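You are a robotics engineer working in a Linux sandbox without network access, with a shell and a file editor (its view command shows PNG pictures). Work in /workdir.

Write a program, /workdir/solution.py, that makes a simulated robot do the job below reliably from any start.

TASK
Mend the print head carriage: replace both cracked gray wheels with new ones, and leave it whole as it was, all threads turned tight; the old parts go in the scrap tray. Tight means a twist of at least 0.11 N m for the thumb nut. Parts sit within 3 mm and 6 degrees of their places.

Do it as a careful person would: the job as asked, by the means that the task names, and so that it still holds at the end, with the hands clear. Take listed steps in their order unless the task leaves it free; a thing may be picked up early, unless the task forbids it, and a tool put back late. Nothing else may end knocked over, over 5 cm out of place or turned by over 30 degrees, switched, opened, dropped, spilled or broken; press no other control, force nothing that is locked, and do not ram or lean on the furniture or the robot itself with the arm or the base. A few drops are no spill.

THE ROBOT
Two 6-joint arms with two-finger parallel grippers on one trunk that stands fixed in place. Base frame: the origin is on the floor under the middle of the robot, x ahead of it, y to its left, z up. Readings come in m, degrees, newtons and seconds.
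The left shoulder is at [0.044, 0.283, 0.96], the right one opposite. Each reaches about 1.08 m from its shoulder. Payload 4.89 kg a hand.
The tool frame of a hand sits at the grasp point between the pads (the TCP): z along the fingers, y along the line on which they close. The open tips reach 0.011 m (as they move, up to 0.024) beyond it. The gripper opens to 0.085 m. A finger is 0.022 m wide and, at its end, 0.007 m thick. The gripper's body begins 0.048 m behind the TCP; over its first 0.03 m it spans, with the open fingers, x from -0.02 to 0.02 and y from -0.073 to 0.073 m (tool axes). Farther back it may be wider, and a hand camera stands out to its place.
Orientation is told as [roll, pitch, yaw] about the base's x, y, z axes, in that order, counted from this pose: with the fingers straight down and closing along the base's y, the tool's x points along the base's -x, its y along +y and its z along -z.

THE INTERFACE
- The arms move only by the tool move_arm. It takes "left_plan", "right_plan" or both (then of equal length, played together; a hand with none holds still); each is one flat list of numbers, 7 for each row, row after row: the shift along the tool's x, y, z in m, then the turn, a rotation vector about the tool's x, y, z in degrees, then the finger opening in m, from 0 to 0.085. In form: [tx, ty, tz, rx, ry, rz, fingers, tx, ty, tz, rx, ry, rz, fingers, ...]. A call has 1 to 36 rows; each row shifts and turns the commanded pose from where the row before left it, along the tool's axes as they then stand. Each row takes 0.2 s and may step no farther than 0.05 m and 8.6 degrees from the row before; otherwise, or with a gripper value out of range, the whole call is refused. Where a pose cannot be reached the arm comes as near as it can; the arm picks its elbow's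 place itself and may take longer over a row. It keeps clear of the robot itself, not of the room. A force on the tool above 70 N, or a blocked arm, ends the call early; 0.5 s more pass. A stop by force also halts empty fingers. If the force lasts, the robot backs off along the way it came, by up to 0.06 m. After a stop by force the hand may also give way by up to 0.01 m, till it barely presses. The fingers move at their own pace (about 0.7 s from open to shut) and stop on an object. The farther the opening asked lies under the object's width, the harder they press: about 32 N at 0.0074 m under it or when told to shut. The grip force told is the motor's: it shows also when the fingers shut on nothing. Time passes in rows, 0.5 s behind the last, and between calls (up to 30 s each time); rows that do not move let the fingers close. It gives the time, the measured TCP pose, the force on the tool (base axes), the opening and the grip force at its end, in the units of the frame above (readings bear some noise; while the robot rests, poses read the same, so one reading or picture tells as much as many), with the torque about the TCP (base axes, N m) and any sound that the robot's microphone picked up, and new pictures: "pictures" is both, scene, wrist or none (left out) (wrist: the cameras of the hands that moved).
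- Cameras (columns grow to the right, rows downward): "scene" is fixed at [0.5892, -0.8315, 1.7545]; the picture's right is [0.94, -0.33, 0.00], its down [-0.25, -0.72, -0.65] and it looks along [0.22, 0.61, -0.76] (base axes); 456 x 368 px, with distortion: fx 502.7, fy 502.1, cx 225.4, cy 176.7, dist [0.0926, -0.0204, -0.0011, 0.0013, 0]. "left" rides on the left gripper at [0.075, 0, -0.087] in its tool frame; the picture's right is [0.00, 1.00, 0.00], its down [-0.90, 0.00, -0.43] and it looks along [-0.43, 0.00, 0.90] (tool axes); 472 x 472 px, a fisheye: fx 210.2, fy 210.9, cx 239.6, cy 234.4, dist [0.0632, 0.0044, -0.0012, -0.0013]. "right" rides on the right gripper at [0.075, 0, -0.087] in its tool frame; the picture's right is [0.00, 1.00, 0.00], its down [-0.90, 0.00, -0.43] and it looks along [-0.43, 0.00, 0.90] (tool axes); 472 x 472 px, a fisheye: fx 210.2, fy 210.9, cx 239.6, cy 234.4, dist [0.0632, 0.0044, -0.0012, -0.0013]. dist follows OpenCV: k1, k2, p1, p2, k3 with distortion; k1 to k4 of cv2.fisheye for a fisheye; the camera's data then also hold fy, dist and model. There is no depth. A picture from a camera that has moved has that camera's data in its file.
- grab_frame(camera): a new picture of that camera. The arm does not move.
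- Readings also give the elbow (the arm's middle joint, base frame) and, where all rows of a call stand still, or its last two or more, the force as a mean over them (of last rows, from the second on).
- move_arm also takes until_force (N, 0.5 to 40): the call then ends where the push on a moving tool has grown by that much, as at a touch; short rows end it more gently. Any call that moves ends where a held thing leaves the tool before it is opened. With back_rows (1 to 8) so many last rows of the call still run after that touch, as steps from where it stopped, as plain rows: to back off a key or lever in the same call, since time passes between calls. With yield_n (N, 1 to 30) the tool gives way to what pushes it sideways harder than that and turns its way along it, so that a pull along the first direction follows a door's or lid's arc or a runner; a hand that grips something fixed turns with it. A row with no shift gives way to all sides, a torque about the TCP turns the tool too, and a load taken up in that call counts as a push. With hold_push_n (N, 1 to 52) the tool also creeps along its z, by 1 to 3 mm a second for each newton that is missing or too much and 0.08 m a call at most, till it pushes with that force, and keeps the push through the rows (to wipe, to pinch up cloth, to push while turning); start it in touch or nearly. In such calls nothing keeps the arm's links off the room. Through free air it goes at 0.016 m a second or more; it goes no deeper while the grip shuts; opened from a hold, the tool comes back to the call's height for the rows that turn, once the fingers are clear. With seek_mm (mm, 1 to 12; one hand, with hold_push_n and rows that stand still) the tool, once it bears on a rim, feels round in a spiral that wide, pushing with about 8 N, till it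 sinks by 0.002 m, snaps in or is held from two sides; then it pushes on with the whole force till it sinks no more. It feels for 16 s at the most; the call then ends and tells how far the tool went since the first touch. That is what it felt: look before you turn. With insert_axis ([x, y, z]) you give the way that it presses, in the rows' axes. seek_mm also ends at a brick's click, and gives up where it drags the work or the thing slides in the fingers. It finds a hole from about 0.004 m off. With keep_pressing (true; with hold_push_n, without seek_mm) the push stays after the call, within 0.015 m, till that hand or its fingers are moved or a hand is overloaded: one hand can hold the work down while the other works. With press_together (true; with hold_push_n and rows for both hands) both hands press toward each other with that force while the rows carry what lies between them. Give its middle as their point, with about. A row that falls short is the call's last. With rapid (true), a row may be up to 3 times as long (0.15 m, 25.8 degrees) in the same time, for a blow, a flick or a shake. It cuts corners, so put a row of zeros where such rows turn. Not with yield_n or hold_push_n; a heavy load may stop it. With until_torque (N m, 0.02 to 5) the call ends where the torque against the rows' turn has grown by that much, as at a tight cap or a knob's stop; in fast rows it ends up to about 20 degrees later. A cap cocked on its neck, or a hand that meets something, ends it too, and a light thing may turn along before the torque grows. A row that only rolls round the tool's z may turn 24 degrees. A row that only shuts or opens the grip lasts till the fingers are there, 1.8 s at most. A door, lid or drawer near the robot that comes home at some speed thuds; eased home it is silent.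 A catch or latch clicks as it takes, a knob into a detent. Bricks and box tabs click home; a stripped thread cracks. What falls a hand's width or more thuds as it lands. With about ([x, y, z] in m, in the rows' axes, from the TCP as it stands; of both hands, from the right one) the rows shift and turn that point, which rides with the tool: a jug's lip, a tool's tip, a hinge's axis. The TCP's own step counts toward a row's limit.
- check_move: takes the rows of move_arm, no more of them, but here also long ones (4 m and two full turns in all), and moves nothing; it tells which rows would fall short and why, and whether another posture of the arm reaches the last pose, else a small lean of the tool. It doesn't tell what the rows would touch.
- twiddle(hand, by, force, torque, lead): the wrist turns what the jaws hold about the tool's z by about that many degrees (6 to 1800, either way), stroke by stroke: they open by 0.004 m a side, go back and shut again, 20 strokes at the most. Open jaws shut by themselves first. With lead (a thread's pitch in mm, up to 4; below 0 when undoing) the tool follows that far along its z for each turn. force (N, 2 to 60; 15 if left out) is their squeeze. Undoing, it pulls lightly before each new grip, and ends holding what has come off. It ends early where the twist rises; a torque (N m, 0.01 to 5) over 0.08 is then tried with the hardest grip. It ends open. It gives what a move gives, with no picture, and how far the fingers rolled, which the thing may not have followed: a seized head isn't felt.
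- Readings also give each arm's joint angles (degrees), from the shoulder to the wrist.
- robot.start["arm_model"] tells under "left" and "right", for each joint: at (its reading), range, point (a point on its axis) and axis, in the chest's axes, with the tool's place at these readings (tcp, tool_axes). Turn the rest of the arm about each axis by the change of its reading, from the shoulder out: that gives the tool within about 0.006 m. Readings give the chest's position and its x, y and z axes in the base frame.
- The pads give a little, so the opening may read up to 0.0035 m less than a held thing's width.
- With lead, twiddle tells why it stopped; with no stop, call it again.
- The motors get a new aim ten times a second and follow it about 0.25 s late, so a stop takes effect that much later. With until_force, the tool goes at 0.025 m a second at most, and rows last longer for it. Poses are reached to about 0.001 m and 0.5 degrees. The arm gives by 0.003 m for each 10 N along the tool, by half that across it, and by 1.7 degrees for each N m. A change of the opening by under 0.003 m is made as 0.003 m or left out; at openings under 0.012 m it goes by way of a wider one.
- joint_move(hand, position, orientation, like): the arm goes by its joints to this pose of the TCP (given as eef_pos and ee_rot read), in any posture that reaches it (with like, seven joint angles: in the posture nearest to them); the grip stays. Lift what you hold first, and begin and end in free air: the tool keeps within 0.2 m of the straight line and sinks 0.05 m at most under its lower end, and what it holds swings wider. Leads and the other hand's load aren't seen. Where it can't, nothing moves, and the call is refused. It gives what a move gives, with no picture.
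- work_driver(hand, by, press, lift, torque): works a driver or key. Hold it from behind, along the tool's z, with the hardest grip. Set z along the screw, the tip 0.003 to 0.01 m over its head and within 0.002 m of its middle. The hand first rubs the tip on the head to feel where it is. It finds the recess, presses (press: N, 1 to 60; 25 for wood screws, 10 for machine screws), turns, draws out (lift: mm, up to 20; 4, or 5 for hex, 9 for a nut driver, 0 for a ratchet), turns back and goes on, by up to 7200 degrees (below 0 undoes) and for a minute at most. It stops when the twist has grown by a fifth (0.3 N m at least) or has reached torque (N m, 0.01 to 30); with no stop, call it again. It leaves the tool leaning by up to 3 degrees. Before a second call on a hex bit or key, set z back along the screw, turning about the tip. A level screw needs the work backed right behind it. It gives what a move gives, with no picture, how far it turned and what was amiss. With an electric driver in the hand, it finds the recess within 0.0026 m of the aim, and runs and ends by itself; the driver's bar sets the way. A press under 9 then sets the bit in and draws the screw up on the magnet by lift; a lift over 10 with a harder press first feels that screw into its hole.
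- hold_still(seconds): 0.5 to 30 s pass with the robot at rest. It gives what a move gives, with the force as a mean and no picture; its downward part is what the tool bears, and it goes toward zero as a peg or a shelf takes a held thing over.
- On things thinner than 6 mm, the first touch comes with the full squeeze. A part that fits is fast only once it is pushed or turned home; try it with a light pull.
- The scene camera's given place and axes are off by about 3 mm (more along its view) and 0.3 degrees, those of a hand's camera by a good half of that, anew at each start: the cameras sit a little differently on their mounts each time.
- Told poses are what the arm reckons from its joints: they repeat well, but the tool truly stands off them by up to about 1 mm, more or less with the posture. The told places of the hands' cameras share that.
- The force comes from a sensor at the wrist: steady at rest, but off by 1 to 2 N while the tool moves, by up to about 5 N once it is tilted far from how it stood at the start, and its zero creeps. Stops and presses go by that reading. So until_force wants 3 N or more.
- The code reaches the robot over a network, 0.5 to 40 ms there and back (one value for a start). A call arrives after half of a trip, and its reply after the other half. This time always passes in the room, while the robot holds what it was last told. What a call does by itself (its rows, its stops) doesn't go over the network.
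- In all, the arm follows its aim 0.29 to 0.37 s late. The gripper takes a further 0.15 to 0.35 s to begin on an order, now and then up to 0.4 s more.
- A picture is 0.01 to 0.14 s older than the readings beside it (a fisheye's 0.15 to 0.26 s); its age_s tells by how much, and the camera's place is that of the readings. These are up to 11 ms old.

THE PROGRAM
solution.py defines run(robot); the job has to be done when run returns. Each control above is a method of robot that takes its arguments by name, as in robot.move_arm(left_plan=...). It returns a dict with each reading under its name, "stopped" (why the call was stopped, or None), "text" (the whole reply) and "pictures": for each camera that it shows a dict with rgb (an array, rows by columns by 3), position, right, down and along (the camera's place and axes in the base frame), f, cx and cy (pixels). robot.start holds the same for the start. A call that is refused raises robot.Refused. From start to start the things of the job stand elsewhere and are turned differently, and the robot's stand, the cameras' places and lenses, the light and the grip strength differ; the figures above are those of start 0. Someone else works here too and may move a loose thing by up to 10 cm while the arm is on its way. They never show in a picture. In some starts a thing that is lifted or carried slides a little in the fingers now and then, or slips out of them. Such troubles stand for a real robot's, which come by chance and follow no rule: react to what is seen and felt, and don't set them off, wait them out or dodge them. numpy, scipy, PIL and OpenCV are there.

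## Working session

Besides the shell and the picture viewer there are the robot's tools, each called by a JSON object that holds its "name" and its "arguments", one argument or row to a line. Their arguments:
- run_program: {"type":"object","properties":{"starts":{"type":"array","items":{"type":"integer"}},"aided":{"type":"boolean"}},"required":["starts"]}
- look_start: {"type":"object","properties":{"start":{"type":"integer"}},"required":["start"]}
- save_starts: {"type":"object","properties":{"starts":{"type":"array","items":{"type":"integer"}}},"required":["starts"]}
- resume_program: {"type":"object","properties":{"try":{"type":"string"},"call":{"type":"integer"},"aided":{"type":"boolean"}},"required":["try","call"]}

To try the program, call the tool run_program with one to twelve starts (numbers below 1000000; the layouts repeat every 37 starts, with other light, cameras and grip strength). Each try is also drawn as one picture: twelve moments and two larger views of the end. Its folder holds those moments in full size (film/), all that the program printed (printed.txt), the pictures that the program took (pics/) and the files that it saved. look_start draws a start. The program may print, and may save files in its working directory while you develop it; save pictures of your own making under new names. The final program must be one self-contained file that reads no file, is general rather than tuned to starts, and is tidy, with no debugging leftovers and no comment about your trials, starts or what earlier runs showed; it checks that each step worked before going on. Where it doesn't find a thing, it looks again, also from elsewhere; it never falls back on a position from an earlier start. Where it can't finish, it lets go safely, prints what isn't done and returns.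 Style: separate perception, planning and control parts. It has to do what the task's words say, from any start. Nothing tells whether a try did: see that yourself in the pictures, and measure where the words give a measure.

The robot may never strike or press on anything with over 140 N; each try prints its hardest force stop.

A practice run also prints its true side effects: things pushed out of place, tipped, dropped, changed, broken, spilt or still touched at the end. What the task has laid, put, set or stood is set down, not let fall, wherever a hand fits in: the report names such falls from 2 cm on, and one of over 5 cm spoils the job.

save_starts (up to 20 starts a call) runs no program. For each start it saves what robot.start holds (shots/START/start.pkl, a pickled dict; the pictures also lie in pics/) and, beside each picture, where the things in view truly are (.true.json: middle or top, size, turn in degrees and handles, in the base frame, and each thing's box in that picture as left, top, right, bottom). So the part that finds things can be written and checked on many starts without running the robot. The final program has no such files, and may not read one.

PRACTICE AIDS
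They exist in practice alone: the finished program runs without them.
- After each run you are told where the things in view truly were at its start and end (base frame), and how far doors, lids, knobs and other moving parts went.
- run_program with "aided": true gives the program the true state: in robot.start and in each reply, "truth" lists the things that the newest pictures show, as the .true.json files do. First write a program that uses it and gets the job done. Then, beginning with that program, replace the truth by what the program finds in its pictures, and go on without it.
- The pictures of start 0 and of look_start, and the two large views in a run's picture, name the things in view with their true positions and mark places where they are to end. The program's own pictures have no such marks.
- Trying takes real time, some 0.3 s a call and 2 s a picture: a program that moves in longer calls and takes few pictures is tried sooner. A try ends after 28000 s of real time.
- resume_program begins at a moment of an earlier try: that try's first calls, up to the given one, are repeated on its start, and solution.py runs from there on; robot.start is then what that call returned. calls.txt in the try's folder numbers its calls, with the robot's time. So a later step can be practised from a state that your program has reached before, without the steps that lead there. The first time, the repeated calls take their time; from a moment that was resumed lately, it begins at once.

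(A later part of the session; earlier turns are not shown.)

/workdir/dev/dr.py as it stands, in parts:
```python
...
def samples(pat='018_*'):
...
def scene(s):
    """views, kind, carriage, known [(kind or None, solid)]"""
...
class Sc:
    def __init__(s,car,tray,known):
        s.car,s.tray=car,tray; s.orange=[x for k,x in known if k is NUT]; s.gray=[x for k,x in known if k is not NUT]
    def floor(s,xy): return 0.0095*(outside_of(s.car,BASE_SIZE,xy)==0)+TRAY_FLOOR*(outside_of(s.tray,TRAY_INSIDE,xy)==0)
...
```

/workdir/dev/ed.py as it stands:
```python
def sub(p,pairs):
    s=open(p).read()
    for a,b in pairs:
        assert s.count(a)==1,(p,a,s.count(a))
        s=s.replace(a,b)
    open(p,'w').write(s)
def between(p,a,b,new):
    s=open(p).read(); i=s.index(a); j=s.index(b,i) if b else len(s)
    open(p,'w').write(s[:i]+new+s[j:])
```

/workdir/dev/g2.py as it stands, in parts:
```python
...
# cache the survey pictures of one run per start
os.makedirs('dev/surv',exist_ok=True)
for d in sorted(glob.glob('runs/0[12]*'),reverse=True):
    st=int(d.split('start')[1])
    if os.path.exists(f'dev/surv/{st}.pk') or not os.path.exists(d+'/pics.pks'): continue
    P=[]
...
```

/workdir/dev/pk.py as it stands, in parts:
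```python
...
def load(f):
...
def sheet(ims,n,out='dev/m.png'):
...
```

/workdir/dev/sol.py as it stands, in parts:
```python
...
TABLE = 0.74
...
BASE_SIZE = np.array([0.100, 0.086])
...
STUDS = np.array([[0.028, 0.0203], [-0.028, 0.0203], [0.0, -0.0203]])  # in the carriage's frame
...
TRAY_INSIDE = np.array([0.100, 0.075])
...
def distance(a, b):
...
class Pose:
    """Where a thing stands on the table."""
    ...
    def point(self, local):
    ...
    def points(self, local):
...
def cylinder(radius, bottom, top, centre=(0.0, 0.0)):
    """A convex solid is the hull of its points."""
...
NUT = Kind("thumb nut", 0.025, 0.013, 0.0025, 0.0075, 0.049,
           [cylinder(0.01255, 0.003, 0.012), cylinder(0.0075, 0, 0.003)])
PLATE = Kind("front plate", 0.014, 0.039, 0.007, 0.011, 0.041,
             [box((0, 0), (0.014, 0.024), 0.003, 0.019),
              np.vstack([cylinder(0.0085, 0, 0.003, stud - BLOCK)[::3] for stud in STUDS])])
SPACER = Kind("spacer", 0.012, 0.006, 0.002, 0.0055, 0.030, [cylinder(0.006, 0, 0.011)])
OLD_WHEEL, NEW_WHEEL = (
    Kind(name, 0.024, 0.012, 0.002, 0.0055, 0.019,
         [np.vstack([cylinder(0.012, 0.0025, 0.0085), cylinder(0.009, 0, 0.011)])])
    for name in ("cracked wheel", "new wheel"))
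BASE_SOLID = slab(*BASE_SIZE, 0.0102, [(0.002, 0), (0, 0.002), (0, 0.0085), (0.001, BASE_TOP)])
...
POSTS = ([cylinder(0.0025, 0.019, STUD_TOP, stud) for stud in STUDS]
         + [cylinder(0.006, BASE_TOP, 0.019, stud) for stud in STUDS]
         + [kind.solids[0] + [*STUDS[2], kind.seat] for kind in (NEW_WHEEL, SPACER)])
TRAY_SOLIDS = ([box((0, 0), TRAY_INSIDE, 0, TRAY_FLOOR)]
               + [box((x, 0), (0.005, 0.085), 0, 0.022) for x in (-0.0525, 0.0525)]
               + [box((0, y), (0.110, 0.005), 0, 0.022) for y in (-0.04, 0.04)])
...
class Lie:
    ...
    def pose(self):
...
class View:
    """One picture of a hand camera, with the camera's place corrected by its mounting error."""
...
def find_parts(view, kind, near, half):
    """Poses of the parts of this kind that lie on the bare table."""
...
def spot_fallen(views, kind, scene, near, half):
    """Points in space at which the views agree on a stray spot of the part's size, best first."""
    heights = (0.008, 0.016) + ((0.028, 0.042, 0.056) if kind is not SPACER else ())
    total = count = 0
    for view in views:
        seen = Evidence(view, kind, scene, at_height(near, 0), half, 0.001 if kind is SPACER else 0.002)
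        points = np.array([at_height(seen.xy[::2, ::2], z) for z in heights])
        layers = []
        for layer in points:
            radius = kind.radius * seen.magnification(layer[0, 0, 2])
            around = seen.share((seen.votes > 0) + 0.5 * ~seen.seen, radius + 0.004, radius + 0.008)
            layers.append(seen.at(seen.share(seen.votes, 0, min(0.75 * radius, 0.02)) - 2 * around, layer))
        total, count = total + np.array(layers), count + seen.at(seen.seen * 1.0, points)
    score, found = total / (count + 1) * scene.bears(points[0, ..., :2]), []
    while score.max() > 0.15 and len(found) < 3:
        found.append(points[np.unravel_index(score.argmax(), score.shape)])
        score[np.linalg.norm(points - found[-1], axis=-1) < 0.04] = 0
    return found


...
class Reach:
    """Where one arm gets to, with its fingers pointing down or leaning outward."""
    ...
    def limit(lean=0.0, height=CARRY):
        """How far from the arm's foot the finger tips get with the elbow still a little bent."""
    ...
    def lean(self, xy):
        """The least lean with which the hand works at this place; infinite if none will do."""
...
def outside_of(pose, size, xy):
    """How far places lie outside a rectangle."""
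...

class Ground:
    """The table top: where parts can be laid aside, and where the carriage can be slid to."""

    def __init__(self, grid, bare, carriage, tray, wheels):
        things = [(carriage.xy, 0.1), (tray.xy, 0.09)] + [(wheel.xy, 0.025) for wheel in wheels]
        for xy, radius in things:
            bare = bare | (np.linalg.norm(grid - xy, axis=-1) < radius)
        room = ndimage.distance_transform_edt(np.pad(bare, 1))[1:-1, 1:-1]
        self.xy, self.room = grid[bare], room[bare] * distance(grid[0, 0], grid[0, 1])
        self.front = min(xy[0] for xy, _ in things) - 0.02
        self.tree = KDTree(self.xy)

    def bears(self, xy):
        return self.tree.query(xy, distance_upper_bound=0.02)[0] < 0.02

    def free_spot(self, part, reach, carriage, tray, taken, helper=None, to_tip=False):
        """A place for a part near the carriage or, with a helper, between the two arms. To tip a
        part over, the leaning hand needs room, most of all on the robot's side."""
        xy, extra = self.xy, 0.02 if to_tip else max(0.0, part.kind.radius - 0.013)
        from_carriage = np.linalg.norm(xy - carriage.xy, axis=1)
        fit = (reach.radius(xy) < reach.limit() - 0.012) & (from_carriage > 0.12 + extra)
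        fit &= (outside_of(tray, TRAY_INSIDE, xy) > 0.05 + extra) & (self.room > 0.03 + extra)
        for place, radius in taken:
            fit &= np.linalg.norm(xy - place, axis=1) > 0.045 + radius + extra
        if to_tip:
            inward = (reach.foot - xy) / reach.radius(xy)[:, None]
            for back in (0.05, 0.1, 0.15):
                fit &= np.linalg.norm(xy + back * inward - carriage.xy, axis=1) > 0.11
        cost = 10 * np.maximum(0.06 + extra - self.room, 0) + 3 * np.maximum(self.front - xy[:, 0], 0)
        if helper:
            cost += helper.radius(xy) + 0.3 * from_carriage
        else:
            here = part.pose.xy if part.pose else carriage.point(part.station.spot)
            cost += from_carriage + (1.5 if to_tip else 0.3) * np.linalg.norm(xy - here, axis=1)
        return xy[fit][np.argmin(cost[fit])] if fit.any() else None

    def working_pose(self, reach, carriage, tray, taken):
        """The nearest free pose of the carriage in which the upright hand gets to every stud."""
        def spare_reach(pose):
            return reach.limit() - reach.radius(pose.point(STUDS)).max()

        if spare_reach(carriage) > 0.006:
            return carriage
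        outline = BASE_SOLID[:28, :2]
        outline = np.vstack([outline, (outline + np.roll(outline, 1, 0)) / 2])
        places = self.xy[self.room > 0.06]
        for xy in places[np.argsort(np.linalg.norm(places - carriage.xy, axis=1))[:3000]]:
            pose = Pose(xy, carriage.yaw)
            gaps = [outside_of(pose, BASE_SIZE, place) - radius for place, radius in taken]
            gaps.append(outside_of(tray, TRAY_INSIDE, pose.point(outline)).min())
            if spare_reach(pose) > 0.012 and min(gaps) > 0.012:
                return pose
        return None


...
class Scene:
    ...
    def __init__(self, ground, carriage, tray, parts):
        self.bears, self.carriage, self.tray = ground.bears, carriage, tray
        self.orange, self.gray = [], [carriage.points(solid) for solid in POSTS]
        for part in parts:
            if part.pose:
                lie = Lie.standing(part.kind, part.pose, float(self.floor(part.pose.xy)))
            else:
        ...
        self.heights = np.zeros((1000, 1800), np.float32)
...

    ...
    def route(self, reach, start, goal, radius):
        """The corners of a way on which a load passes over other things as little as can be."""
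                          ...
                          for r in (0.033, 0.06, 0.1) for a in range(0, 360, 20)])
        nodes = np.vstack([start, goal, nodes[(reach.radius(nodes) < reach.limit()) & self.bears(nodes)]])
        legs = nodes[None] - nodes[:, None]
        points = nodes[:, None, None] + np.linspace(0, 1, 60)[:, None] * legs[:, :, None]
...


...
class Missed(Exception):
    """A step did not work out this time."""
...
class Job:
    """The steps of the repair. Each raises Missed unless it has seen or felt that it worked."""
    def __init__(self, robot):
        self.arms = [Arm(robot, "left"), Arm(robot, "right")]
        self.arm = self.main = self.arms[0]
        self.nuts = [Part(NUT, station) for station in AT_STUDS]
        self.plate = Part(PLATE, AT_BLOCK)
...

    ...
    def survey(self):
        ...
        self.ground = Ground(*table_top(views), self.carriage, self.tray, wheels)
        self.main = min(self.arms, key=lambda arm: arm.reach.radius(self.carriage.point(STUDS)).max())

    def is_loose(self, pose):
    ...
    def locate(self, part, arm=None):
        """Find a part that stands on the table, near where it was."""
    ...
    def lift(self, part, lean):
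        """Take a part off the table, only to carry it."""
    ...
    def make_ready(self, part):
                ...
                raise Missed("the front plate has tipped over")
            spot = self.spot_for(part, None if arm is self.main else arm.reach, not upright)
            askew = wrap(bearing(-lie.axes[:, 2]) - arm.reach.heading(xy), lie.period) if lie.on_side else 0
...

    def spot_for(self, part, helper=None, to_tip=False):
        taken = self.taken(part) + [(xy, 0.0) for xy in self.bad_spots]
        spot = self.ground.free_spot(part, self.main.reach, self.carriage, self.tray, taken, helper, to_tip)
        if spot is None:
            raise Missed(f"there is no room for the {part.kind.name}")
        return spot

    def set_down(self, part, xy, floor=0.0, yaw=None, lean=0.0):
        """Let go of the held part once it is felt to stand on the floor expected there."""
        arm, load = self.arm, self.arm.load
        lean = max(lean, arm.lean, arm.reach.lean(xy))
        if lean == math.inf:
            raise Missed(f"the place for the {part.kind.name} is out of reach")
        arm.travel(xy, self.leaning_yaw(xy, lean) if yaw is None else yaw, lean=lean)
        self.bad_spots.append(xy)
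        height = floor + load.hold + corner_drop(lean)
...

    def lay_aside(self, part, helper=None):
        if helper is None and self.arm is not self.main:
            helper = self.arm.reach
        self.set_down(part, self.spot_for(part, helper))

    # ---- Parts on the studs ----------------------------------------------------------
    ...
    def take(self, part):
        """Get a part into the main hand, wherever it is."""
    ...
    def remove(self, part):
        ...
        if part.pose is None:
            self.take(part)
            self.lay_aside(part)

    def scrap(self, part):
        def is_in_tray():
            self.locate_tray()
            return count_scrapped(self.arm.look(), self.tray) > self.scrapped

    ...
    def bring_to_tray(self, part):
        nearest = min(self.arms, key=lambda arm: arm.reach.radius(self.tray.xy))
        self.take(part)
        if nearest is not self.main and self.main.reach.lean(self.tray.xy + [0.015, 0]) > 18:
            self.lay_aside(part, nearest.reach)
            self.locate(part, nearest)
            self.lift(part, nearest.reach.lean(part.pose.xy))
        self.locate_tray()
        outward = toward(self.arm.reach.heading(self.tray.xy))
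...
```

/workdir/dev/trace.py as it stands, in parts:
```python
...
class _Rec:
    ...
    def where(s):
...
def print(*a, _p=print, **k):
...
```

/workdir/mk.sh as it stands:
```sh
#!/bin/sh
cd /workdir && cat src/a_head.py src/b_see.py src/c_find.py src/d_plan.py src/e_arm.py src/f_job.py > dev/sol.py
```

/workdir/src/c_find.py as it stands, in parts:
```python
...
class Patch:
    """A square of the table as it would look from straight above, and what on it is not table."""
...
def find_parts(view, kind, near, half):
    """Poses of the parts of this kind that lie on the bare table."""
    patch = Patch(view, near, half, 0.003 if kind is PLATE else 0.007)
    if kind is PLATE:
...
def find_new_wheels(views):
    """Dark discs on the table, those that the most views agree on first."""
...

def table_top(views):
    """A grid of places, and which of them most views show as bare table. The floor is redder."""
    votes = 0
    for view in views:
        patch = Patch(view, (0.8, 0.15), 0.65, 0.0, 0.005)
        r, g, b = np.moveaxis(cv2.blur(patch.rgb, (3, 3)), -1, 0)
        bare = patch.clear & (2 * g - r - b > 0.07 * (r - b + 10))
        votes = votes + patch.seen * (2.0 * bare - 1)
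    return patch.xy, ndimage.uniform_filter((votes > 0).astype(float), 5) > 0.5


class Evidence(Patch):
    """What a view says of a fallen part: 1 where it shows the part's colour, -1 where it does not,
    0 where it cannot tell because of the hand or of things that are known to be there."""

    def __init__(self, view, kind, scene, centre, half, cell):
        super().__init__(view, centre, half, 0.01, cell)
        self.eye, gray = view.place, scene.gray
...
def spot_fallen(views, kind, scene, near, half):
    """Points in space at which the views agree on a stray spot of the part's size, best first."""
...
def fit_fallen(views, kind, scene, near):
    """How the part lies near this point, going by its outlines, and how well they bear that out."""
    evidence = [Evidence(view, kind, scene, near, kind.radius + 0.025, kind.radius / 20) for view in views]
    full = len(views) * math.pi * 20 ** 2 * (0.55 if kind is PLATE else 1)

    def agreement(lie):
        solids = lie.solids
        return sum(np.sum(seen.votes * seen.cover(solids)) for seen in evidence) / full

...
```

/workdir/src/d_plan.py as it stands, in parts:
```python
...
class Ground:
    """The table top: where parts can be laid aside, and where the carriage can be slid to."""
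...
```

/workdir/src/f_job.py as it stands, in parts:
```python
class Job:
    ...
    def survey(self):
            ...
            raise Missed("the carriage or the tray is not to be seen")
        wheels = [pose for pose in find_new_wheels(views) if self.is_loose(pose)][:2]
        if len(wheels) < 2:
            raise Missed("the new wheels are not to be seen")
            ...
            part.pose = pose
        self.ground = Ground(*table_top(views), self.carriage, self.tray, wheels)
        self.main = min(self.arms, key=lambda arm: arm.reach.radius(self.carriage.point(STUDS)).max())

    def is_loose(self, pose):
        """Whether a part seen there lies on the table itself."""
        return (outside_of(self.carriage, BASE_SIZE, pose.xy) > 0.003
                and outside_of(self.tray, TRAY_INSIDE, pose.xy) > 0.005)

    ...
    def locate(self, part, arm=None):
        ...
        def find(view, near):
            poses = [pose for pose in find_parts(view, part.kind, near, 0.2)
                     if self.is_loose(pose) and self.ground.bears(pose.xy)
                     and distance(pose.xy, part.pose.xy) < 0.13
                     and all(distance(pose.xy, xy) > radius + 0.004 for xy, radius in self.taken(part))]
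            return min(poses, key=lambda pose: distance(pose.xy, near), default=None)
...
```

View /workdir/dev/m.png

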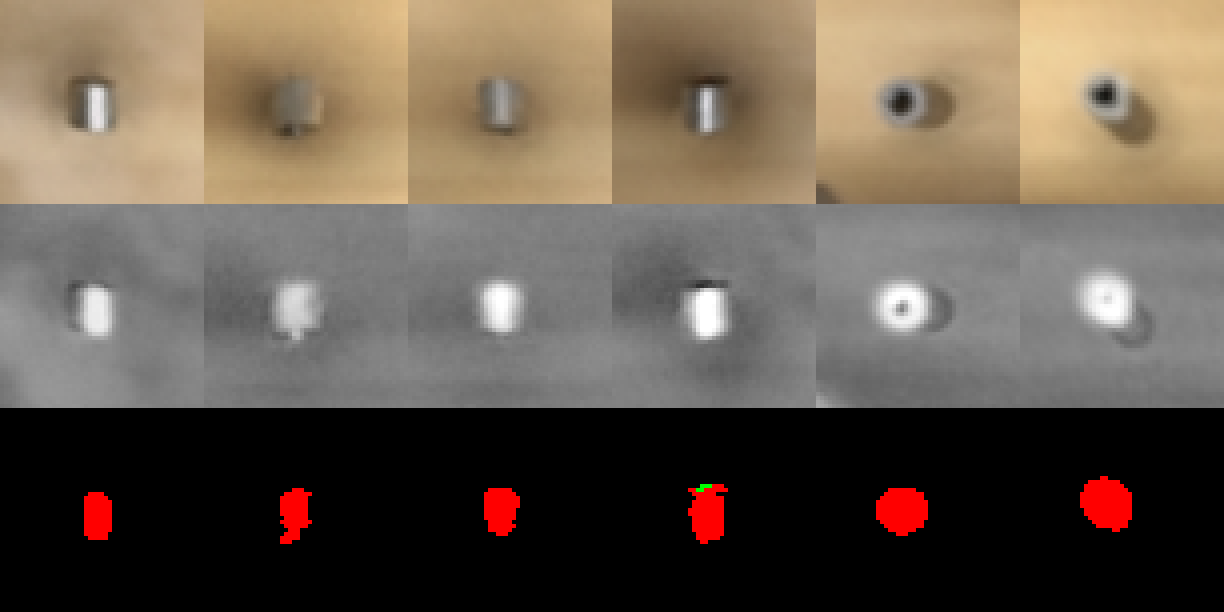

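```bash
cd /workdir && cat dev/f1.py; python3 - <<'E'
import sys; sys.path.insert(0,'dev')
from ed import *
sub('src/c_find.py',[
("""    full = len(views) * math.pi * 20 ** 2 * (0.55 if kind is PLATE else 1)

    def agreement(lie):
        solids = lie.solids
""","""    full = len(views) * math.pi * 20 ** 2 * (0.6 if kind in (PLATE, SPACER) else 1)
    cap = cylinder(0.0048, 0.0045, 0.0055)  # a spacer's sides mirror the table; only this looks gray

    def agreement(lie):
        solids = [lie.centre + cap] if kind is SPACER else lie.solids
"""),
("patch = Patch(view, near, half, 0.003 if kind is PLATE else 0.007)","patch = Patch(view, near, half, {PLATE: 0.003, SPACER: 0.01}.get(kind, 0.007))")])
E
./mk.sh; cat > dev/g4.py <<'E'
import sys; sys.path.insert(0,'dev')
from dr import *
for i,s in enumerate(samples()):
    if s['kind']!='spacer': continue
    views,kind,car,known=scene(s); sc=Sc(car,Pose(*s['tray']),known); t=s['truth']; c=np.array(t['centre'])
    out=[]
    for p in spot_fallen(views,kind,sc,c[:2]+0.01,0.2):
        lie,sure=fit_fallen(views,kind,sc,p); out.append('err %s tilt %.0f sure %.2f'%(np.round((lie.centre-c)*1e3,1),lie.tilt,sure))
    print(i,'z%.0f'%((c[2]-TABLE)*1e3),t['tilt'],' | '.join(out))
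P=load('runs/020_start6/pics.pks')
car=Pose(np.array([0.82,0.0666]),262); tray=Pose(np.array([0.9395,-0.1395]),90)
sc=Sc(car,tray,[(None,car.points(x)) for x in POSTS])
for a,b in ((337,346),(445,454)):
    vs=[View(p['pic'],p['mount'],p['w']) for p in P if a<p['call']<=b and 'look_round' in p['tag']][:4]
    lie,sure=fit_fallen(vs,SPACER,sc,np.array([.854,.381,.748])); print(np.round(lie.centre*1e3,1),lie.tilt,round(sure,2))
E
python dev/g4.py
```

```text
import sys,time; sys.path.insert(0,'dev')
import os; os.environ['OMP_NUM_THREADS']='1'
from dr import *
from multiprocessing import Pool
S=samples(sys.argv[1] if len(sys.argv)>1 else '018_*')
def one(i):
    cv2.setNumThreads(1)
    s=S[i]; views,k,car,known=scene(s); sc=Sc(car,Pose(*s['tray']),known); c=np.array(s['truth']['centre']); t0=time.time()
    t1=t0
    o='%d %s z%.0f t%d: '%(i,k.name[:9],(c[2]-.74)*1e3,s['truth']['tilt'])
    l=find_fallen(views,k,sc,c[:2]+[.02,.03])
    if l is None: return o+'NO FIT',None
    mid=l.centre+l.axes[:,2]*((.006 if k is NUT else .0095 if k is PLATE else .0055)-k.middle)
    return o+'%s t%.0f a%.0f/%.0f'%(((mid-c)*1e3).round(1),l.tilt,bearing(l.axes[:,2]),s['truth']['yaw'])+(' %.0fs %.0fs'%(t1-t0,time.time()-t1) if i<5 else ''),l
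if __name__=='__main__':
    with Pool(os.cpu_count()) as P: R=P.map(one,range(len(S)))
    for o,l in R: print(o)
    pickle.dump([l and (l.centre,l.axes) for _,l in R],open('dev/lies.pk','wb'))
3 z15 180 err [ 0.3  0.4 -0. ] tilt 0 sure 1.30
9 z35 0 
10 z6 90 err [-0.  -1.4 -0.5] tilt 90 sure 0.93
21 z15 180 err [ 1.6  1.7 -0. ] tilt 0 sure 1.23
22 z6 90 err [ 2.1 -0.4 -0.5] tilt 90 sure 1.04
27 z15 0 err [-2.6 -0.3 -0. ] tilt 0 sure 1.30
28 z5 0 err [-1.8 -0.7  0.5] tilt 0 sure 1.20
37 z6 90 err [ 1.  -2.3 -0.5] tilt 90 sure 1.07
38 z5 0 err [ 0.7 -2.2  0.5] tilt 0 sure 1.12
47 z35 0 
48 z6 90 err [-1.   2.3 -0.5] tilt 90 sure 1.00
65 z16 90 err [-0.9 -3.1 -1. ] tilt 90 sure 0.96
[854.1 380.8 745.5] 90.0 0.69
[853.9 380.5 745.5] 90.0 0.87
```

```bash
cd /workdir && python3 - <<'E'
import sys; sys.path.insert(0,'dev')
from ed import *
between('src/d_plan.py','class Ground:','    def working_pose(','''class Ground:
    """The table top: where parts can be laid aside, and where the carriage can be slid to."""

    def __init__(self, grid, bare, carriage, tray, wheels):
        def depth(mask):
            return ndimage.distance_transform_edt(mask) * distance(grid[0, 0], grid[0, 1])

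        things = [(carriage.xy, 0.1), (tray.xy, 0.09)] + [(wheel.xy, 0.025) for wheel in wheels]
        within_edges = depth(depth(~bare) < 0.15) >= 0.15
        for xy, radius in things:
            bare = bare | within_edges & (np.linalg.norm(grid - xy, axis=-1) < radius)
        self.xy, self.room = grid[bare], depth(bare)[bare]
        self.front = min(xy[0] for xy, _ in things) - 0.02
        self.tree = KDTree(self.xy)

    def margin(self, xy):
        """How far places lie within the edges of the free table top; below zero beyond them."""
        gap, nearest = self.tree.query(xy)
        return self.room[nearest] - gap

    def bears(self, xy):
        return self.tree.query(xy, distance_upper_bound=0.02)[0] < 0.02

    def free_spot(self, part, reach, carriage, tray, taken, helper=None, to_tip=False):
        """A place for a part near the carriage or, with a helper, between the two arms. To tip a
        part over, the leaning hand needs room, most of all on the robot's side."""
        xy, extra = self.xy, 0.02 if to_tip else max(0.0, part.kind.radius - 0.013)
        from_carriage = np.linalg.norm(xy - carriage.xy, axis=1)
        fit = (from_carriage > 0.12 + extra) & (outside_of(tray, TRAY_INSIDE, xy) > 0.05 + extra)
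        fit &= self.room > 0.03 + extra
        for place, radius in taken:
            fit &= np.linalg.norm(xy - place, axis=1) > 0.045 + radius + extra
        if to_tip:
            inward = (reach.foot - xy) / reach.radius(xy)[:, None]
            for back in (0.05, 0.1, 0.15):
                fit &= np.linalg.norm(xy + back * inward - carriage.xy, axis=1) > 0.11
        cost = 10 * np.maximum(0.06 + extra - self.room, 0) + 3 * np.maximum(self.front - xy[:, 0], 0)
        if helper:
            for arm in (reach, helper):
                fit &= arm.radius(xy) < arm.limit(24) - 0.012
                cost += 5 * np.maximum(arm.radius(xy) - arm.limit() + 0.012, 0) + 0.3 * arm.radius(xy)
        else:
            here = part.pose.xy if part.pose else carriage.point(part.station.spot)
            fit &= reach.radius(xy) < reach.limit() - 0.012
            cost += from_carriage + (1.5 if to_tip else 0.3) * np.linalg.norm(xy - here, axis=1)
        return xy[fit][np.argmin(cost[fit])] if fit.any() else None

''')
sub('src/d_plan.py',[("self.bears, self.carriage, self.tray = ground.bears, carriage, tray","self.ground, self.carriage, self.tray = ground, carriage, tray"),
("""        nodes = np.vstack([start, goal, nodes[(reach.radius(nodes) < reach.limit()) & self.bears(nodes)]])
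""","""        usable = (reach.radius(nodes) < reach.limit()) & (self.ground.margin(nodes) > 0.045)
        nodes = np.vstack([start, goal, nodes[usable]])
""")])
sub('src/c_find.py',[("scene.bears(points","scene.ground.bears(points")])
between('src/f_job.py','    def spot_for(','    def set_down(','''    def spot_for(self, part, helper=None, to_tip=False):
        """A free place for a part. The best one that both arms get to is kept for handing over."""
        def best(*needs):
            return self.ground.free_spot(part, self.main.reach, self.carriage, self.tray, taken, *needs)

        taken = self.taken(part) + [(xy, 0.0) for xy in self.bad_spots]
        spot = best(self.helper.reach)
        if not helper:
            taken += [] if spot is None or to_tip else [(spot, 0.012)]
            spot = best(None, to_tip)
        if spot is None:
            raise Missed(f"there is no room for the {part.kind.name}")
        return spot

''')
sub('src/f_job.py',[
("self.arm = self.main = self.arms[0]\n","self.arm, self.main, self.helper = self.arms[0], None, None\n"),
("        self.main = min(self.arms, key=lambda arm: arm.reach.radius(self.carriage.point(STUDS)).max())\n",
 "        studs = self.carriage.point(STUDS)\n        self.main, self.helper = sorted(self.arms, key=lambda arm: arm.reach.radius(studs).max())\n"),
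("def spot_for(self, part, helper=None, to_tip=False):","def spot_for(self, part, hand_over=False, to_tip=False):"),
("        if not helper:\n            taken +=","        if not hand_over:\n            taken +="),
("spot = self.spot_for(part, None if arm is self.main else arm.reach, not upright)","spot = self.spot_for(part, arm is self.helper, not upright)"),
("""    def lay_aside(self, part, helper=None):
        if helper is None and self.arm is not self.main:
            helper = self.arm.reach
        self.set_down(part, self.spot_for(part, helper))
""","""    def lay_aside(self, part, hand_over=False):
        self.set_down(part, self.spot_for(part, hand_over or self.arm is self.helper))
"""),
("""        nearest = min(self.arms, key=lambda arm: arm.reach.radius(self.tray.xy))
        self.take(part)
        if nearest is not self.main and self.main.reach.lean(self.tray.xy + [0.015, 0]) > 18:
            self.lay_aside(part, nearest.reach)
            self.locate(part, nearest)
            self.lift(part, nearest.reach.lean(part.pose.xy))
""","""        self.take(part)
        far_side = self.tray.xy + [0.015, 0]
        if self.main.reach.lean(far_side) > max(18, self.helper.reach.lean(far_side)):
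            self.lay_aside(part, hand_over=True)
            self.locate(part, self.helper)
            self.lift(part, self.helper.reach.lean(part.pose.xy))
""")])
sub('dev/dr.py',[("s.car,s.tray=car,tray;","s.ground=s; s.car,s.tray=car,tray;")])
E
./mk.sh; cat > dev/g5.py <<'E'
import sys,os; sys.path.insert(0,'dev'); os.environ['OMP_NUM_THREADS']='1'
from pk import *
from sol import *
from multiprocessing import Pool
class R: start={}
def one(st):
    cv2.setNumThreads(1)
    V=[View(p['pic'],p['mount'],p['w']) for p in pickle.load(open(f'dev/surv/{st}.pk','rb'))]
    j=Job(R); it=iter(V); j.use=lambda a:None
    for a in j.arms: a.look_at=lambda *a:next(it)
    j.survey(); r=j.main.reach; home=j.carriage
    j.carriage=j.ground.working_pose(r,j.carriage,j.tray,j.taken())
    S=500; px=lambda xy:(int((0.85-xy[1])*S*.5*1.0),int((1.15-xy[0])*S*.5))
    im=np.zeros((165,345,3),np.uint8)
    for xy,room in zip(j.ground.xy,j.ground.room): cv2.circle(im,px(xy),1,(90,80,60) if room<0.045 else (130,115,85),-1)
    for a in j.arms: cv2.circle(im,px(a.reach.foot),int(a.reach.limit()*S*.5),(0,255,0) if a is j.main else (0,110,0),1)
    def poly(pts,c): cv2.fillConvexPoly(im,cv2.convexHull(np.array([px(p) for p in pts])),c)
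    poly(j.carriage.points(BASE_SOLID),(40,60,255)); poly(j.tray.points(TRAY_SOLIDS[0]),(220,40,40))
    for w in j.new_wheels: cv2.circle(im,px(w.pose.xy),3,(0,0,0),-1)
    out='%2d %s'%(st,j.main.side[0]); L=0
    for part in j.nuts+[j.plate]+j.spacers:
        try: spot=j.spot_for(part)
        except Missed as e: out+=' NOROOM'; continue
        way=[j.carriage.point(part.station.spot)]; way+=j.scene(part).route(r,way[0],spot,part.kind.radius)+[spot]
        L+=sum(distance(a,b) for a,b in zip(way,way[1:]))
        for a,b in zip(way,way[1:]): cv2.line(im,px(a),px(b),(255,255,255),1)
        part.pose=Pose(spot,j.carriage.yaw); cv2.circle(im,px(spot),int(part.kind.radius*S*.5)+1,(255,140,0) if part.kind is NUT else (180,180,180),-1)
    try:
        h=j.spot_for(j.old_wheels[0],True); cv2.circle(im,px(h),4,(255,0,255),1); out+=' over %s %s/%s'%(np.round(h,2),r.lean(h),j.helper.reach.lean(h))
    except Missed: out+=' NO HANDOVER'
    far=j.tray.xy+[.015,0]
    out+=' tray %s/%s wheels %s way %.2f slide %.0f'%(r.lean(far),j.helper.reach.lean(far),['%s/%s'%(r.lean(w.pose.xy),j.helper.reach.lean(w.pose.xy)) for w in j.new_wheels],L,1e3*distance(home.xy,j.carriage.xy))
    cv2.putText(im,str(st),(3,14),0,0.45,(255,255,0),1)
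    return out,im
if __name__=='__main__':
    print([round(Reach.limit(l),3) for l in (0,12,18,24,30,36)])
    sts=[int(a) for a in sys.argv[1:]] or sorted(int(f[:-3]) for f in os.listdir('dev/surv'))
    with Pool(os.cpu_count()) as P: Rr=P.map(one,sts)
    for o,_ in Rr: print(o)
    sheet([i for _,i in Rr],4)
E
time python dev/g5.py
```

```text
[0.896, 0.952, 0.978, 1.002, 1.023, 1.041]
 0 r over [0.74 0.  ] 0/0 tray 0/36 wheels ['0/0', '36/0'] way 1.11 slide 0
 1 l over [ 0.63 -0.02] 0/0 tray 0/0 wheels ['0/inf', '0/12'] way 0.62 slide 0
 2 l over [ 0.73 -0.01] 0/0 tray 0/0 wheels ['0/18', '0/inf'] way 0.75 slide 0
 3 l over [0.63 0.  ] 0/0 tray 12/0 wheels ['0/24', '0/30'] way 0.70 slide 0
 4 l over [0.74 0.  ] 0/0 tray 0/12 wheels ['0/36', '0/24'] way 1.25 slide 0
 5 l over [0.74 0.  ] 0/0 tray 12/0 wheels ['0/inf', '0/inf'] way 1.17 slide 0
 6 l over [ 0.8  -0.06] 0/0 tray inf/12 wheels ['0/inf', '0/inf'] way 1.43 slide 0
 7 l over [0.67 0.  ] 0/0 tray 0/0 wheels ['0/inf', '0/inf'] way 0.73 slide 0
 8 l over [ 0.75 -0.  ] 0/0 tray 12/24 wheels ['0/30', '0/inf'] way 0.77 slide 0
 9 l over [0.68 0.  ] 0/0 tray 12/0 wheels ['0/0', '0/inf'] way 0.71 slide 0
10 l over [ 0.81 -0.05] 0/0 tray 36/0 wheels ['0/36', '12/inf'] way 1.38 slide 0
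11 r over [0.69 0.03] 0/0 tray 0/24 wheels ['12/0', '12/0'] way 0.77 slide 0
12 l over [0.63 0.05] 0/0 tray 0/12 wheels ['0/0', '0/0'] way 0.62 slide 0
13 l over [0.66 0.  ] 0/0 tray 12/0 wheels ['0/0', '0/inf'] way 0.66 slide 0
14 l over [ 0.71 -0.11] 0/0 tray 12/12 wheels ['0/inf', '0/36'] way 1.46 slide 0
15 r over [0.74 0.08] 0/0 tray 0/24 wheels ['inf/12', '24/0'] way 1.22 slide 0
17 l over [0.77 0.  ] 0/0 tray 0/12 wheels ['0/inf', '0/inf'] way 0.96 slide 0
18 l over [ 0.75 -0.02] 0/0 tray 24/12 wheels ['0/36', '12/inf'] way 0.91 slide 0
19 l over [0.79 0.  ] 0/0 tray 30/0 wheels ['0/12', '12/inf'] way 0.90 slide 0
20 l over [ 0.79 -0.08] 0/0 tray 12/12 wheels ['inf/30', '0/inf'] way 1.28 slide 0
21 l over [ 0.64 -0.03] 0/0 tray 0/0 wheels ['0/0', '0/0'] way 0.65 slide 0
23 l over [ 0.84 -0.  ] 0/0 tray inf/12 wheels ['12/inf', '12/inf'] way 1.05 slide 0
25 l over [ 0.71 -0.06] 0/0 tray 18/12 wheels ['12/24', '12/inf'] way 0.79 slide 0
27 l over [0.78 0.15] 0/12 tray 36/18 wheels ['0/inf', '0/36'] way 1.21 slide 15
28 r over [0.76 0.11] 0/0 tray 0/18 wheels ['24/0', 'inf/inf'] way 1.30 slide 0
31 l over [ 0.64 -0.04] 0/0 tray 12/0 wheels ['0/12', '0/18'] way 0.79 slide 0
32 l over [ 0.63 -0.01] 0/0 tray 0/0 wheels ['0/0', '0/18'] way 0.64 slide 0
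35 l over [ 0.78 -0.09] 0/0 tray 0/0 wheels ['0/inf', '0/inf'] way 1.38 slide 40
36 r over [0.71 0.11] 0/0 tray 0/36 wheels ['12/0', 'inf/0'] way 0.99 slide 0
real	0m55.416s
user	1m37.628s
sys	0m2.345s
```

View /workdir/dev/m.png

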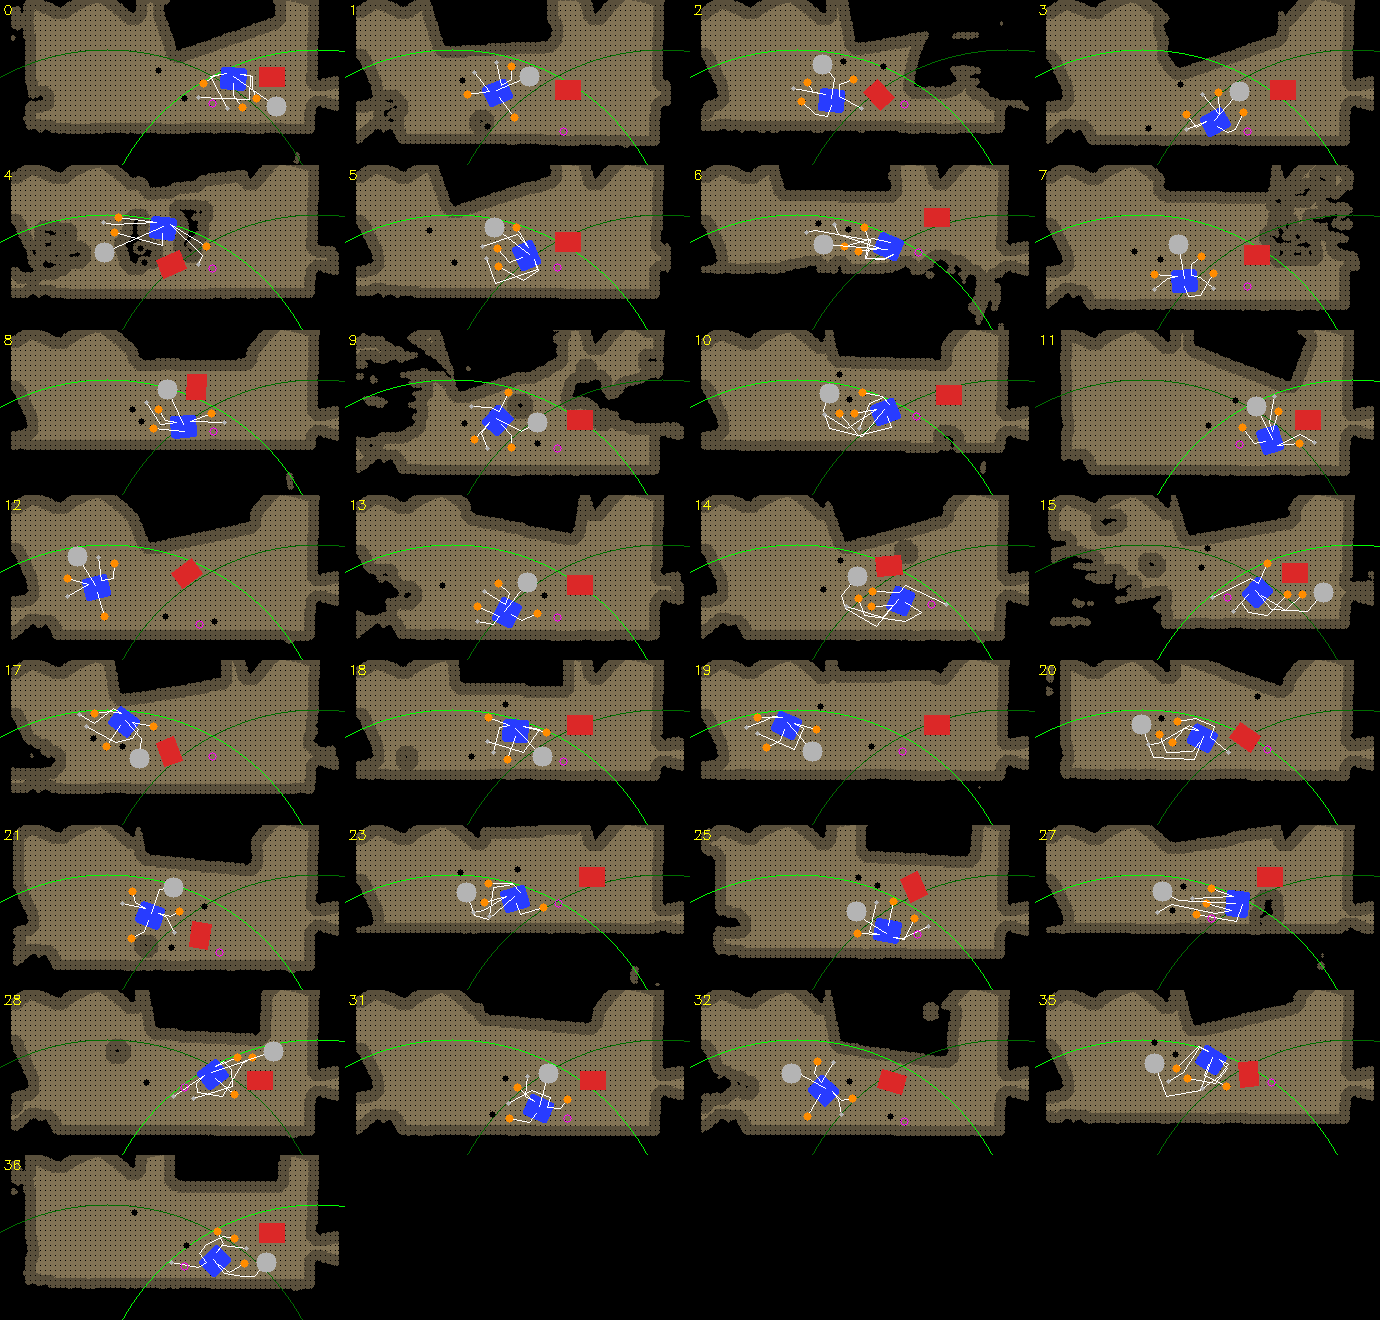

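```bash
cd /workdir && cat > dev/g6.py <<'E'
import sys,os; sys.path.insert(0,'dev'); os.environ['OMP_NUM_THREADS']='1'
from pk import *
from sol import *
from lay import things
ims=[]
for st in [int(a) for a in sys.argv[1:]]:
    V=[View(p['pic'],p['mount'],p['w']) for p in pickle.load(open(f'dev/surv/{st}.pk','rb'))]
    clear=tone=0; rgb=0; n=0
    for view in V:
        patch = Patch(view, (0.8, 0.15), 0.65, 0.0, 0.005)
        r, g, b = np.moveaxis(cv2.blur(patch.rgb, (3, 3)), -1, 0)
        tone=tone+patch.seen*(2.0*(2 * g - r - b > 0.07 * (r - b + 10))-1); clear=clear+patch.seen*(2.0*patch.clear-1)
        rgb=rgb+patch.rgb*patch.seen[...,None]; n=n+patch.seen[...,None]
    F=lambda a:np.ascontiguousarray(np.clip(a,0,255).astype(np.uint8)[50:210][::-1,::-1])
    ims+=[F(rgb/np.maximum(n,1)),F(np.dstack([128+60*np.sign(tone)]*3)),F(np.dstack([128+60*np.sign(clear)]*3))]
    print(st,[np.round(t['centre'][:2],2) for t in things(st) if t['name']=='roller wheel' and t['centre'][2]<0.75],[[np.round(p.xy,2) for p in find_parts(v,NEW_WHEEL,v.place,0.3)] for v in V])
sheet(ims,6)
E
python dev/g6.py 28 6 4 7 9 15 2 13 | sed 's/array//g'
```

```text
28 [([0.78, 0.27]), ([0.9 , 0.38])] [[], [([ 1.05, -0.03])], [], [([0.9 , 0.38]), ([0.78, 0.27])], [([0.78, 0.26])]]
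6 [([0.92, 0.34]), ([0.89, 0.21])] [[], [], [], [([0.92, 0.34]), ([0.89, 0.22])], [([0.89, 0.22])]]
4 [([0.76, 0.28]), ([0.82, 0.29])] [[], [], [], [([0.82, 0.29]), ([0.76, 0.27])], [([0.82, 0.29]), ([0.76, 0.27])]]
7 [([0.77, 0.35]), ([0.8 , 0.45])] [[], [], [([0.8 , 0.45])], [([0.8 , 0.45]), ([0.77, 0.35])], [([0.77, 0.35])]]
9 [([0.7 , 0.08]), ([0.77, 0.38])] [[], [([0.7 , 0.08])], [], [([0.78, 0.37])], [([0.77, 0.37]), ([0.7 , 0.07]), ([1.06, 0.16])]]
15 [([0.86, 0.18]), ([0.94, 0.16])] [[], [], [], [], [([0.94, 0.16]), ([0.86, 0.18])]]
2 [([0.88, 0.08]), ([0.9 , 0.24])] [[], [([0.88, 0.08])], [], [([0.9 , 0.24])], [([0.88, 0.08]), ([0.9 , 0.23])]]
13 [([0.75, 0.05]), ([0.78, 0.46])] [[], [([0.75, 0.05])], [([0.79, 0.46])], [([0.79, 0.46])], [([0.75, 0.05])]]
```

View /workdir/dev/m.png

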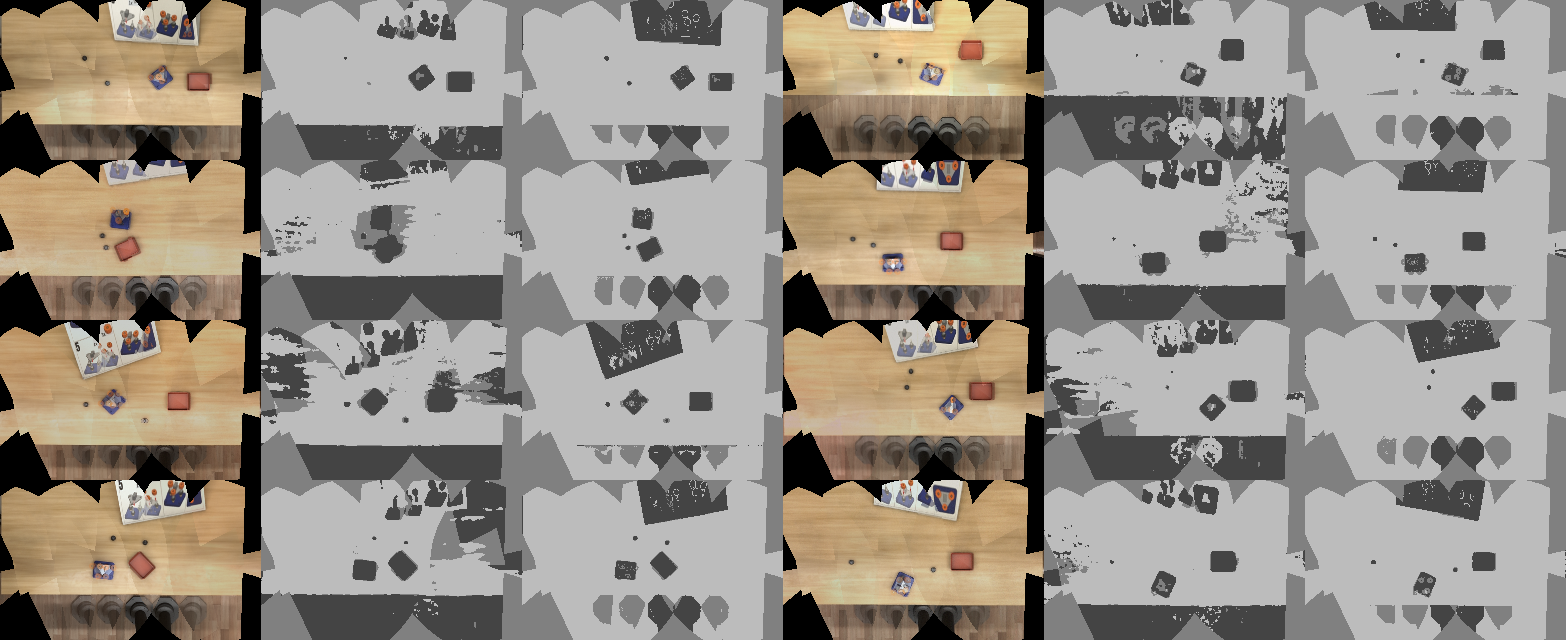

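```bash
cd /workdir && python3 - <<'E'
import sys; sys.path.insert(0,'dev')
from ed import *
between('src/c_find.py','def table_top(','class Evidence(','''def table_top(views):
    """A grid of places on the table, and which of them most views show as bare. The floor looks
    much the same, but on the whole redder: that tells where the table ends."""
    clear = yellow = 0
    for view in views:
        patch = Patch(view, (0.8, 0.15), 0.65, 0.0, 0.005)
        r, g, b = np.moveaxis(cv2.blur(patch.rgb, (3, 3)), -1, 0)
        clear = clear + patch.seen * np.where(patch.clear, 1, -1)
        yellow = yellow + patch.seen * np.sign(2 * g - r - b - 0.07 * (r - b + 10))
    tone = np.sign(yellow) * (clear > 0)
    behind_edge = slice(np.argmin(np.cumsum(tone.sum(1))) + 1, None)
    tone, bare = tone[behind_edge], clear[behind_edge] > 0
    bare &= np.sum(tone > 0, 0) > 0.1 * np.sum(tone < 0, 0)
    return patch.xy[behind_edge], ndimage.uniform_filter(bare.astype(float), 9) > 0.5


''')
between('src/d_plan.py','    def __init__(self, grid, bare','    def margin(','''    def __init__(self, grid, bare, carriage, tray):
        for thing in (carriage, tray):
            bare = bare | (np.linalg.norm(grid - thing.xy, axis=-1) < 0.09)
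        room = ndimage.distance_transform_edt(np.pad(bare, 1))[1:-1, 1:-1]
        self.xy, self.room = grid[bare], room[bare] * distance(grid[0, 0], grid[0, 1])
        self.tree = KDTree(self.xy)

''')
sub('src/d_plan.py',[("+ 3 * np.maximum(self.front - xy[:, 0], 0)","+ 0.5 * np.maximum(0.12 - self.room, 0)"),
("""    def bears(self, xy):
        return self.tree.query(xy, distance_upper_bound=0.02)[0] < 0.02
""","""    def bears(self, xy):
        return self.tree.query(xy, distance_upper_bound=0.012)[0] < 0.012
""")])
sub('src/f_job.py',[("""        wheels = [pose for pose in find_new_wheels(views) if self.is_loose(pose)][:2]
""","""        self.ground = Ground(*table_top(views), self.carriage, self.tray)
        wheels = [pose for pose in find_new_wheels(views) if self.is_loose(pose)]
"""),("        self.ground = Ground(*table_top(views), self.carriage, self.tray, wheels)\n",""),
("""        return (outside_of(self.carriage, BASE_SIZE, pose.xy) > 0.003
""","""        return (self.ground.bears(pose.xy) and outside_of(self.carriage, BASE_SIZE, pose.xy) > 0.003
"""),
("""                     if self.is_loose(pose) and self.ground.bears(pose.xy)
                     and distance(pose.xy, part.pose.xy) < 0.13
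""","""                     if self.is_loose(pose) and distance(pose.xy, part.pose.xy) < 0.13
""")])
E
./mk.sh; python dev/g5.py | cut -c1-110
```

```text
[0.896, 0.952, 0.978, 1.002, 1.023, 1.041]
 0 r over [0.7 0. ] 0/0 tray 0/36 wheels ['0/0', '36/0'] way 1.08 slide 0
 1 l over [0.69 0.  ] 0/0 tray 0/0 wheels ['0/inf', '0/12'] way 0.65 slide 0
 2 l over [0.7 0. ] 0/0 tray 0/0 wheels ['0/18', '0/inf'] way 0.75 slide 0
 3 l over [0.69 0.  ] 0/0 tray 12/0 wheels ['0/24', '0/30'] way 0.84 slide 0
 4 l over [0.7 0. ] 0/0 tray 0/12 wheels ['0/36', '0/24'] way 1.17 slide 0
 5 l over [0.7 0. ] 0/0 tray 12/0 wheels ['0/inf', '0/inf'] way 0.89 slide 0
 6 l over [ 0.78 -0.06] 0/0 tray inf/12 wheels ['0/inf', '0/inf'] way 1.37 slide 0
 7 l over [0.69 0.  ] 0/0 tray 0/0 wheels ['0/inf', '0/inf'] way 0.73 slide 0
 8 l over [ 0.73 -0.  ] 0/0 tray 12/24 wheels ['0/30', '0/inf'] way 1.06 slide 0
 9 l over [0.69 0.  ] 0/0 tray 12/0 wheels ['0/0', '0/inf'] way 0.83 slide 0
10 l over [ 0.73 -0.  ] 0/0 tray 36/0 wheels ['0/36', '12/inf'] way 1.26 slide 0
11 r over [0.68 0.03] 0/0 tray 0/24 wheels ['12/0', '12/0'] way 0.82 slide 0
12 l over [0.69 0.03] 0/0 tray 0/12 wheels ['0/0', '0/0'] way 0.63 slide 0
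13 l over [0.69 0.  ] 0/0 tray 12/0 wheels ['0/0', '0/inf'] way 0.66 slide 0
14 l over [ 0.63 -0.06] 0/0 tray 12/12 wheels ['0/inf', '0/36'] way 0.84 slide 0
15 r over [0.68 0.05] 0/0 tray 0/24 wheels ['inf/12', '24/0'] way 0.87 slide 0
17 l over [0.7 0. ] 0/0 tray 0/12 wheels ['0/inf', '0/inf'] way 0.83 slide 0
18 l over [0.73 0.  ] 0/0 tray 24/12 wheels ['0/36', '12/inf'] way 0.79 slide 0
19 l over [0.73 0.  ] 0/0 tray 30/0 wheels ['0/12', '12/inf'] way 0.97 slide 0
20 l over [0.73 0.  ] 0/0 tray 12/12 wheels ['inf/30', '0/inf'] way 1.13 slide 0
21 l over [ 0.68 -0.03] 0/0 tray 0/0 wheels ['0/0', '0/0'] way 0.65 slide 0
23 l over [0.78 0.  ] 0/0 tray inf/12 wheels ['12/inf', '12/inf'] way 0.91 slide 0
25 l over [ 0.68 -0.05] 0/0 tray 18/12 wheels ['12/24', '12/inf'] way 0.76 slide 0
27 l over [ 0.78 -0.06] 0/0 tray 36/18 wheels ['0/inf', '0/36'] way 1.10 slide 15
28 r over [ 0.69 -0.  ] 0/0 tray 0/18 wheels ['24/0', 'inf/0'] way 1.14 slide 0
31 l over [ 0.69 -0.04] 0/0 tray 12/0 wheels ['0/12', '0/18'] way 0.71 slide 0
32 l over [0.68 0.  ] 0/0 tray 0/0 wheels ['0/0', '0/18'] way 0.66 slide 0
35 l over [0.7 0. ] 0/0 tray 0/0 wheels ['0/inf', '0/inf'] way 1.03 slide 40
36 r over [ 0.68 -0.12] 0/0 tray 0/36 wheels ['12/0', 'inf/0'] way 0.79 slide 0
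```

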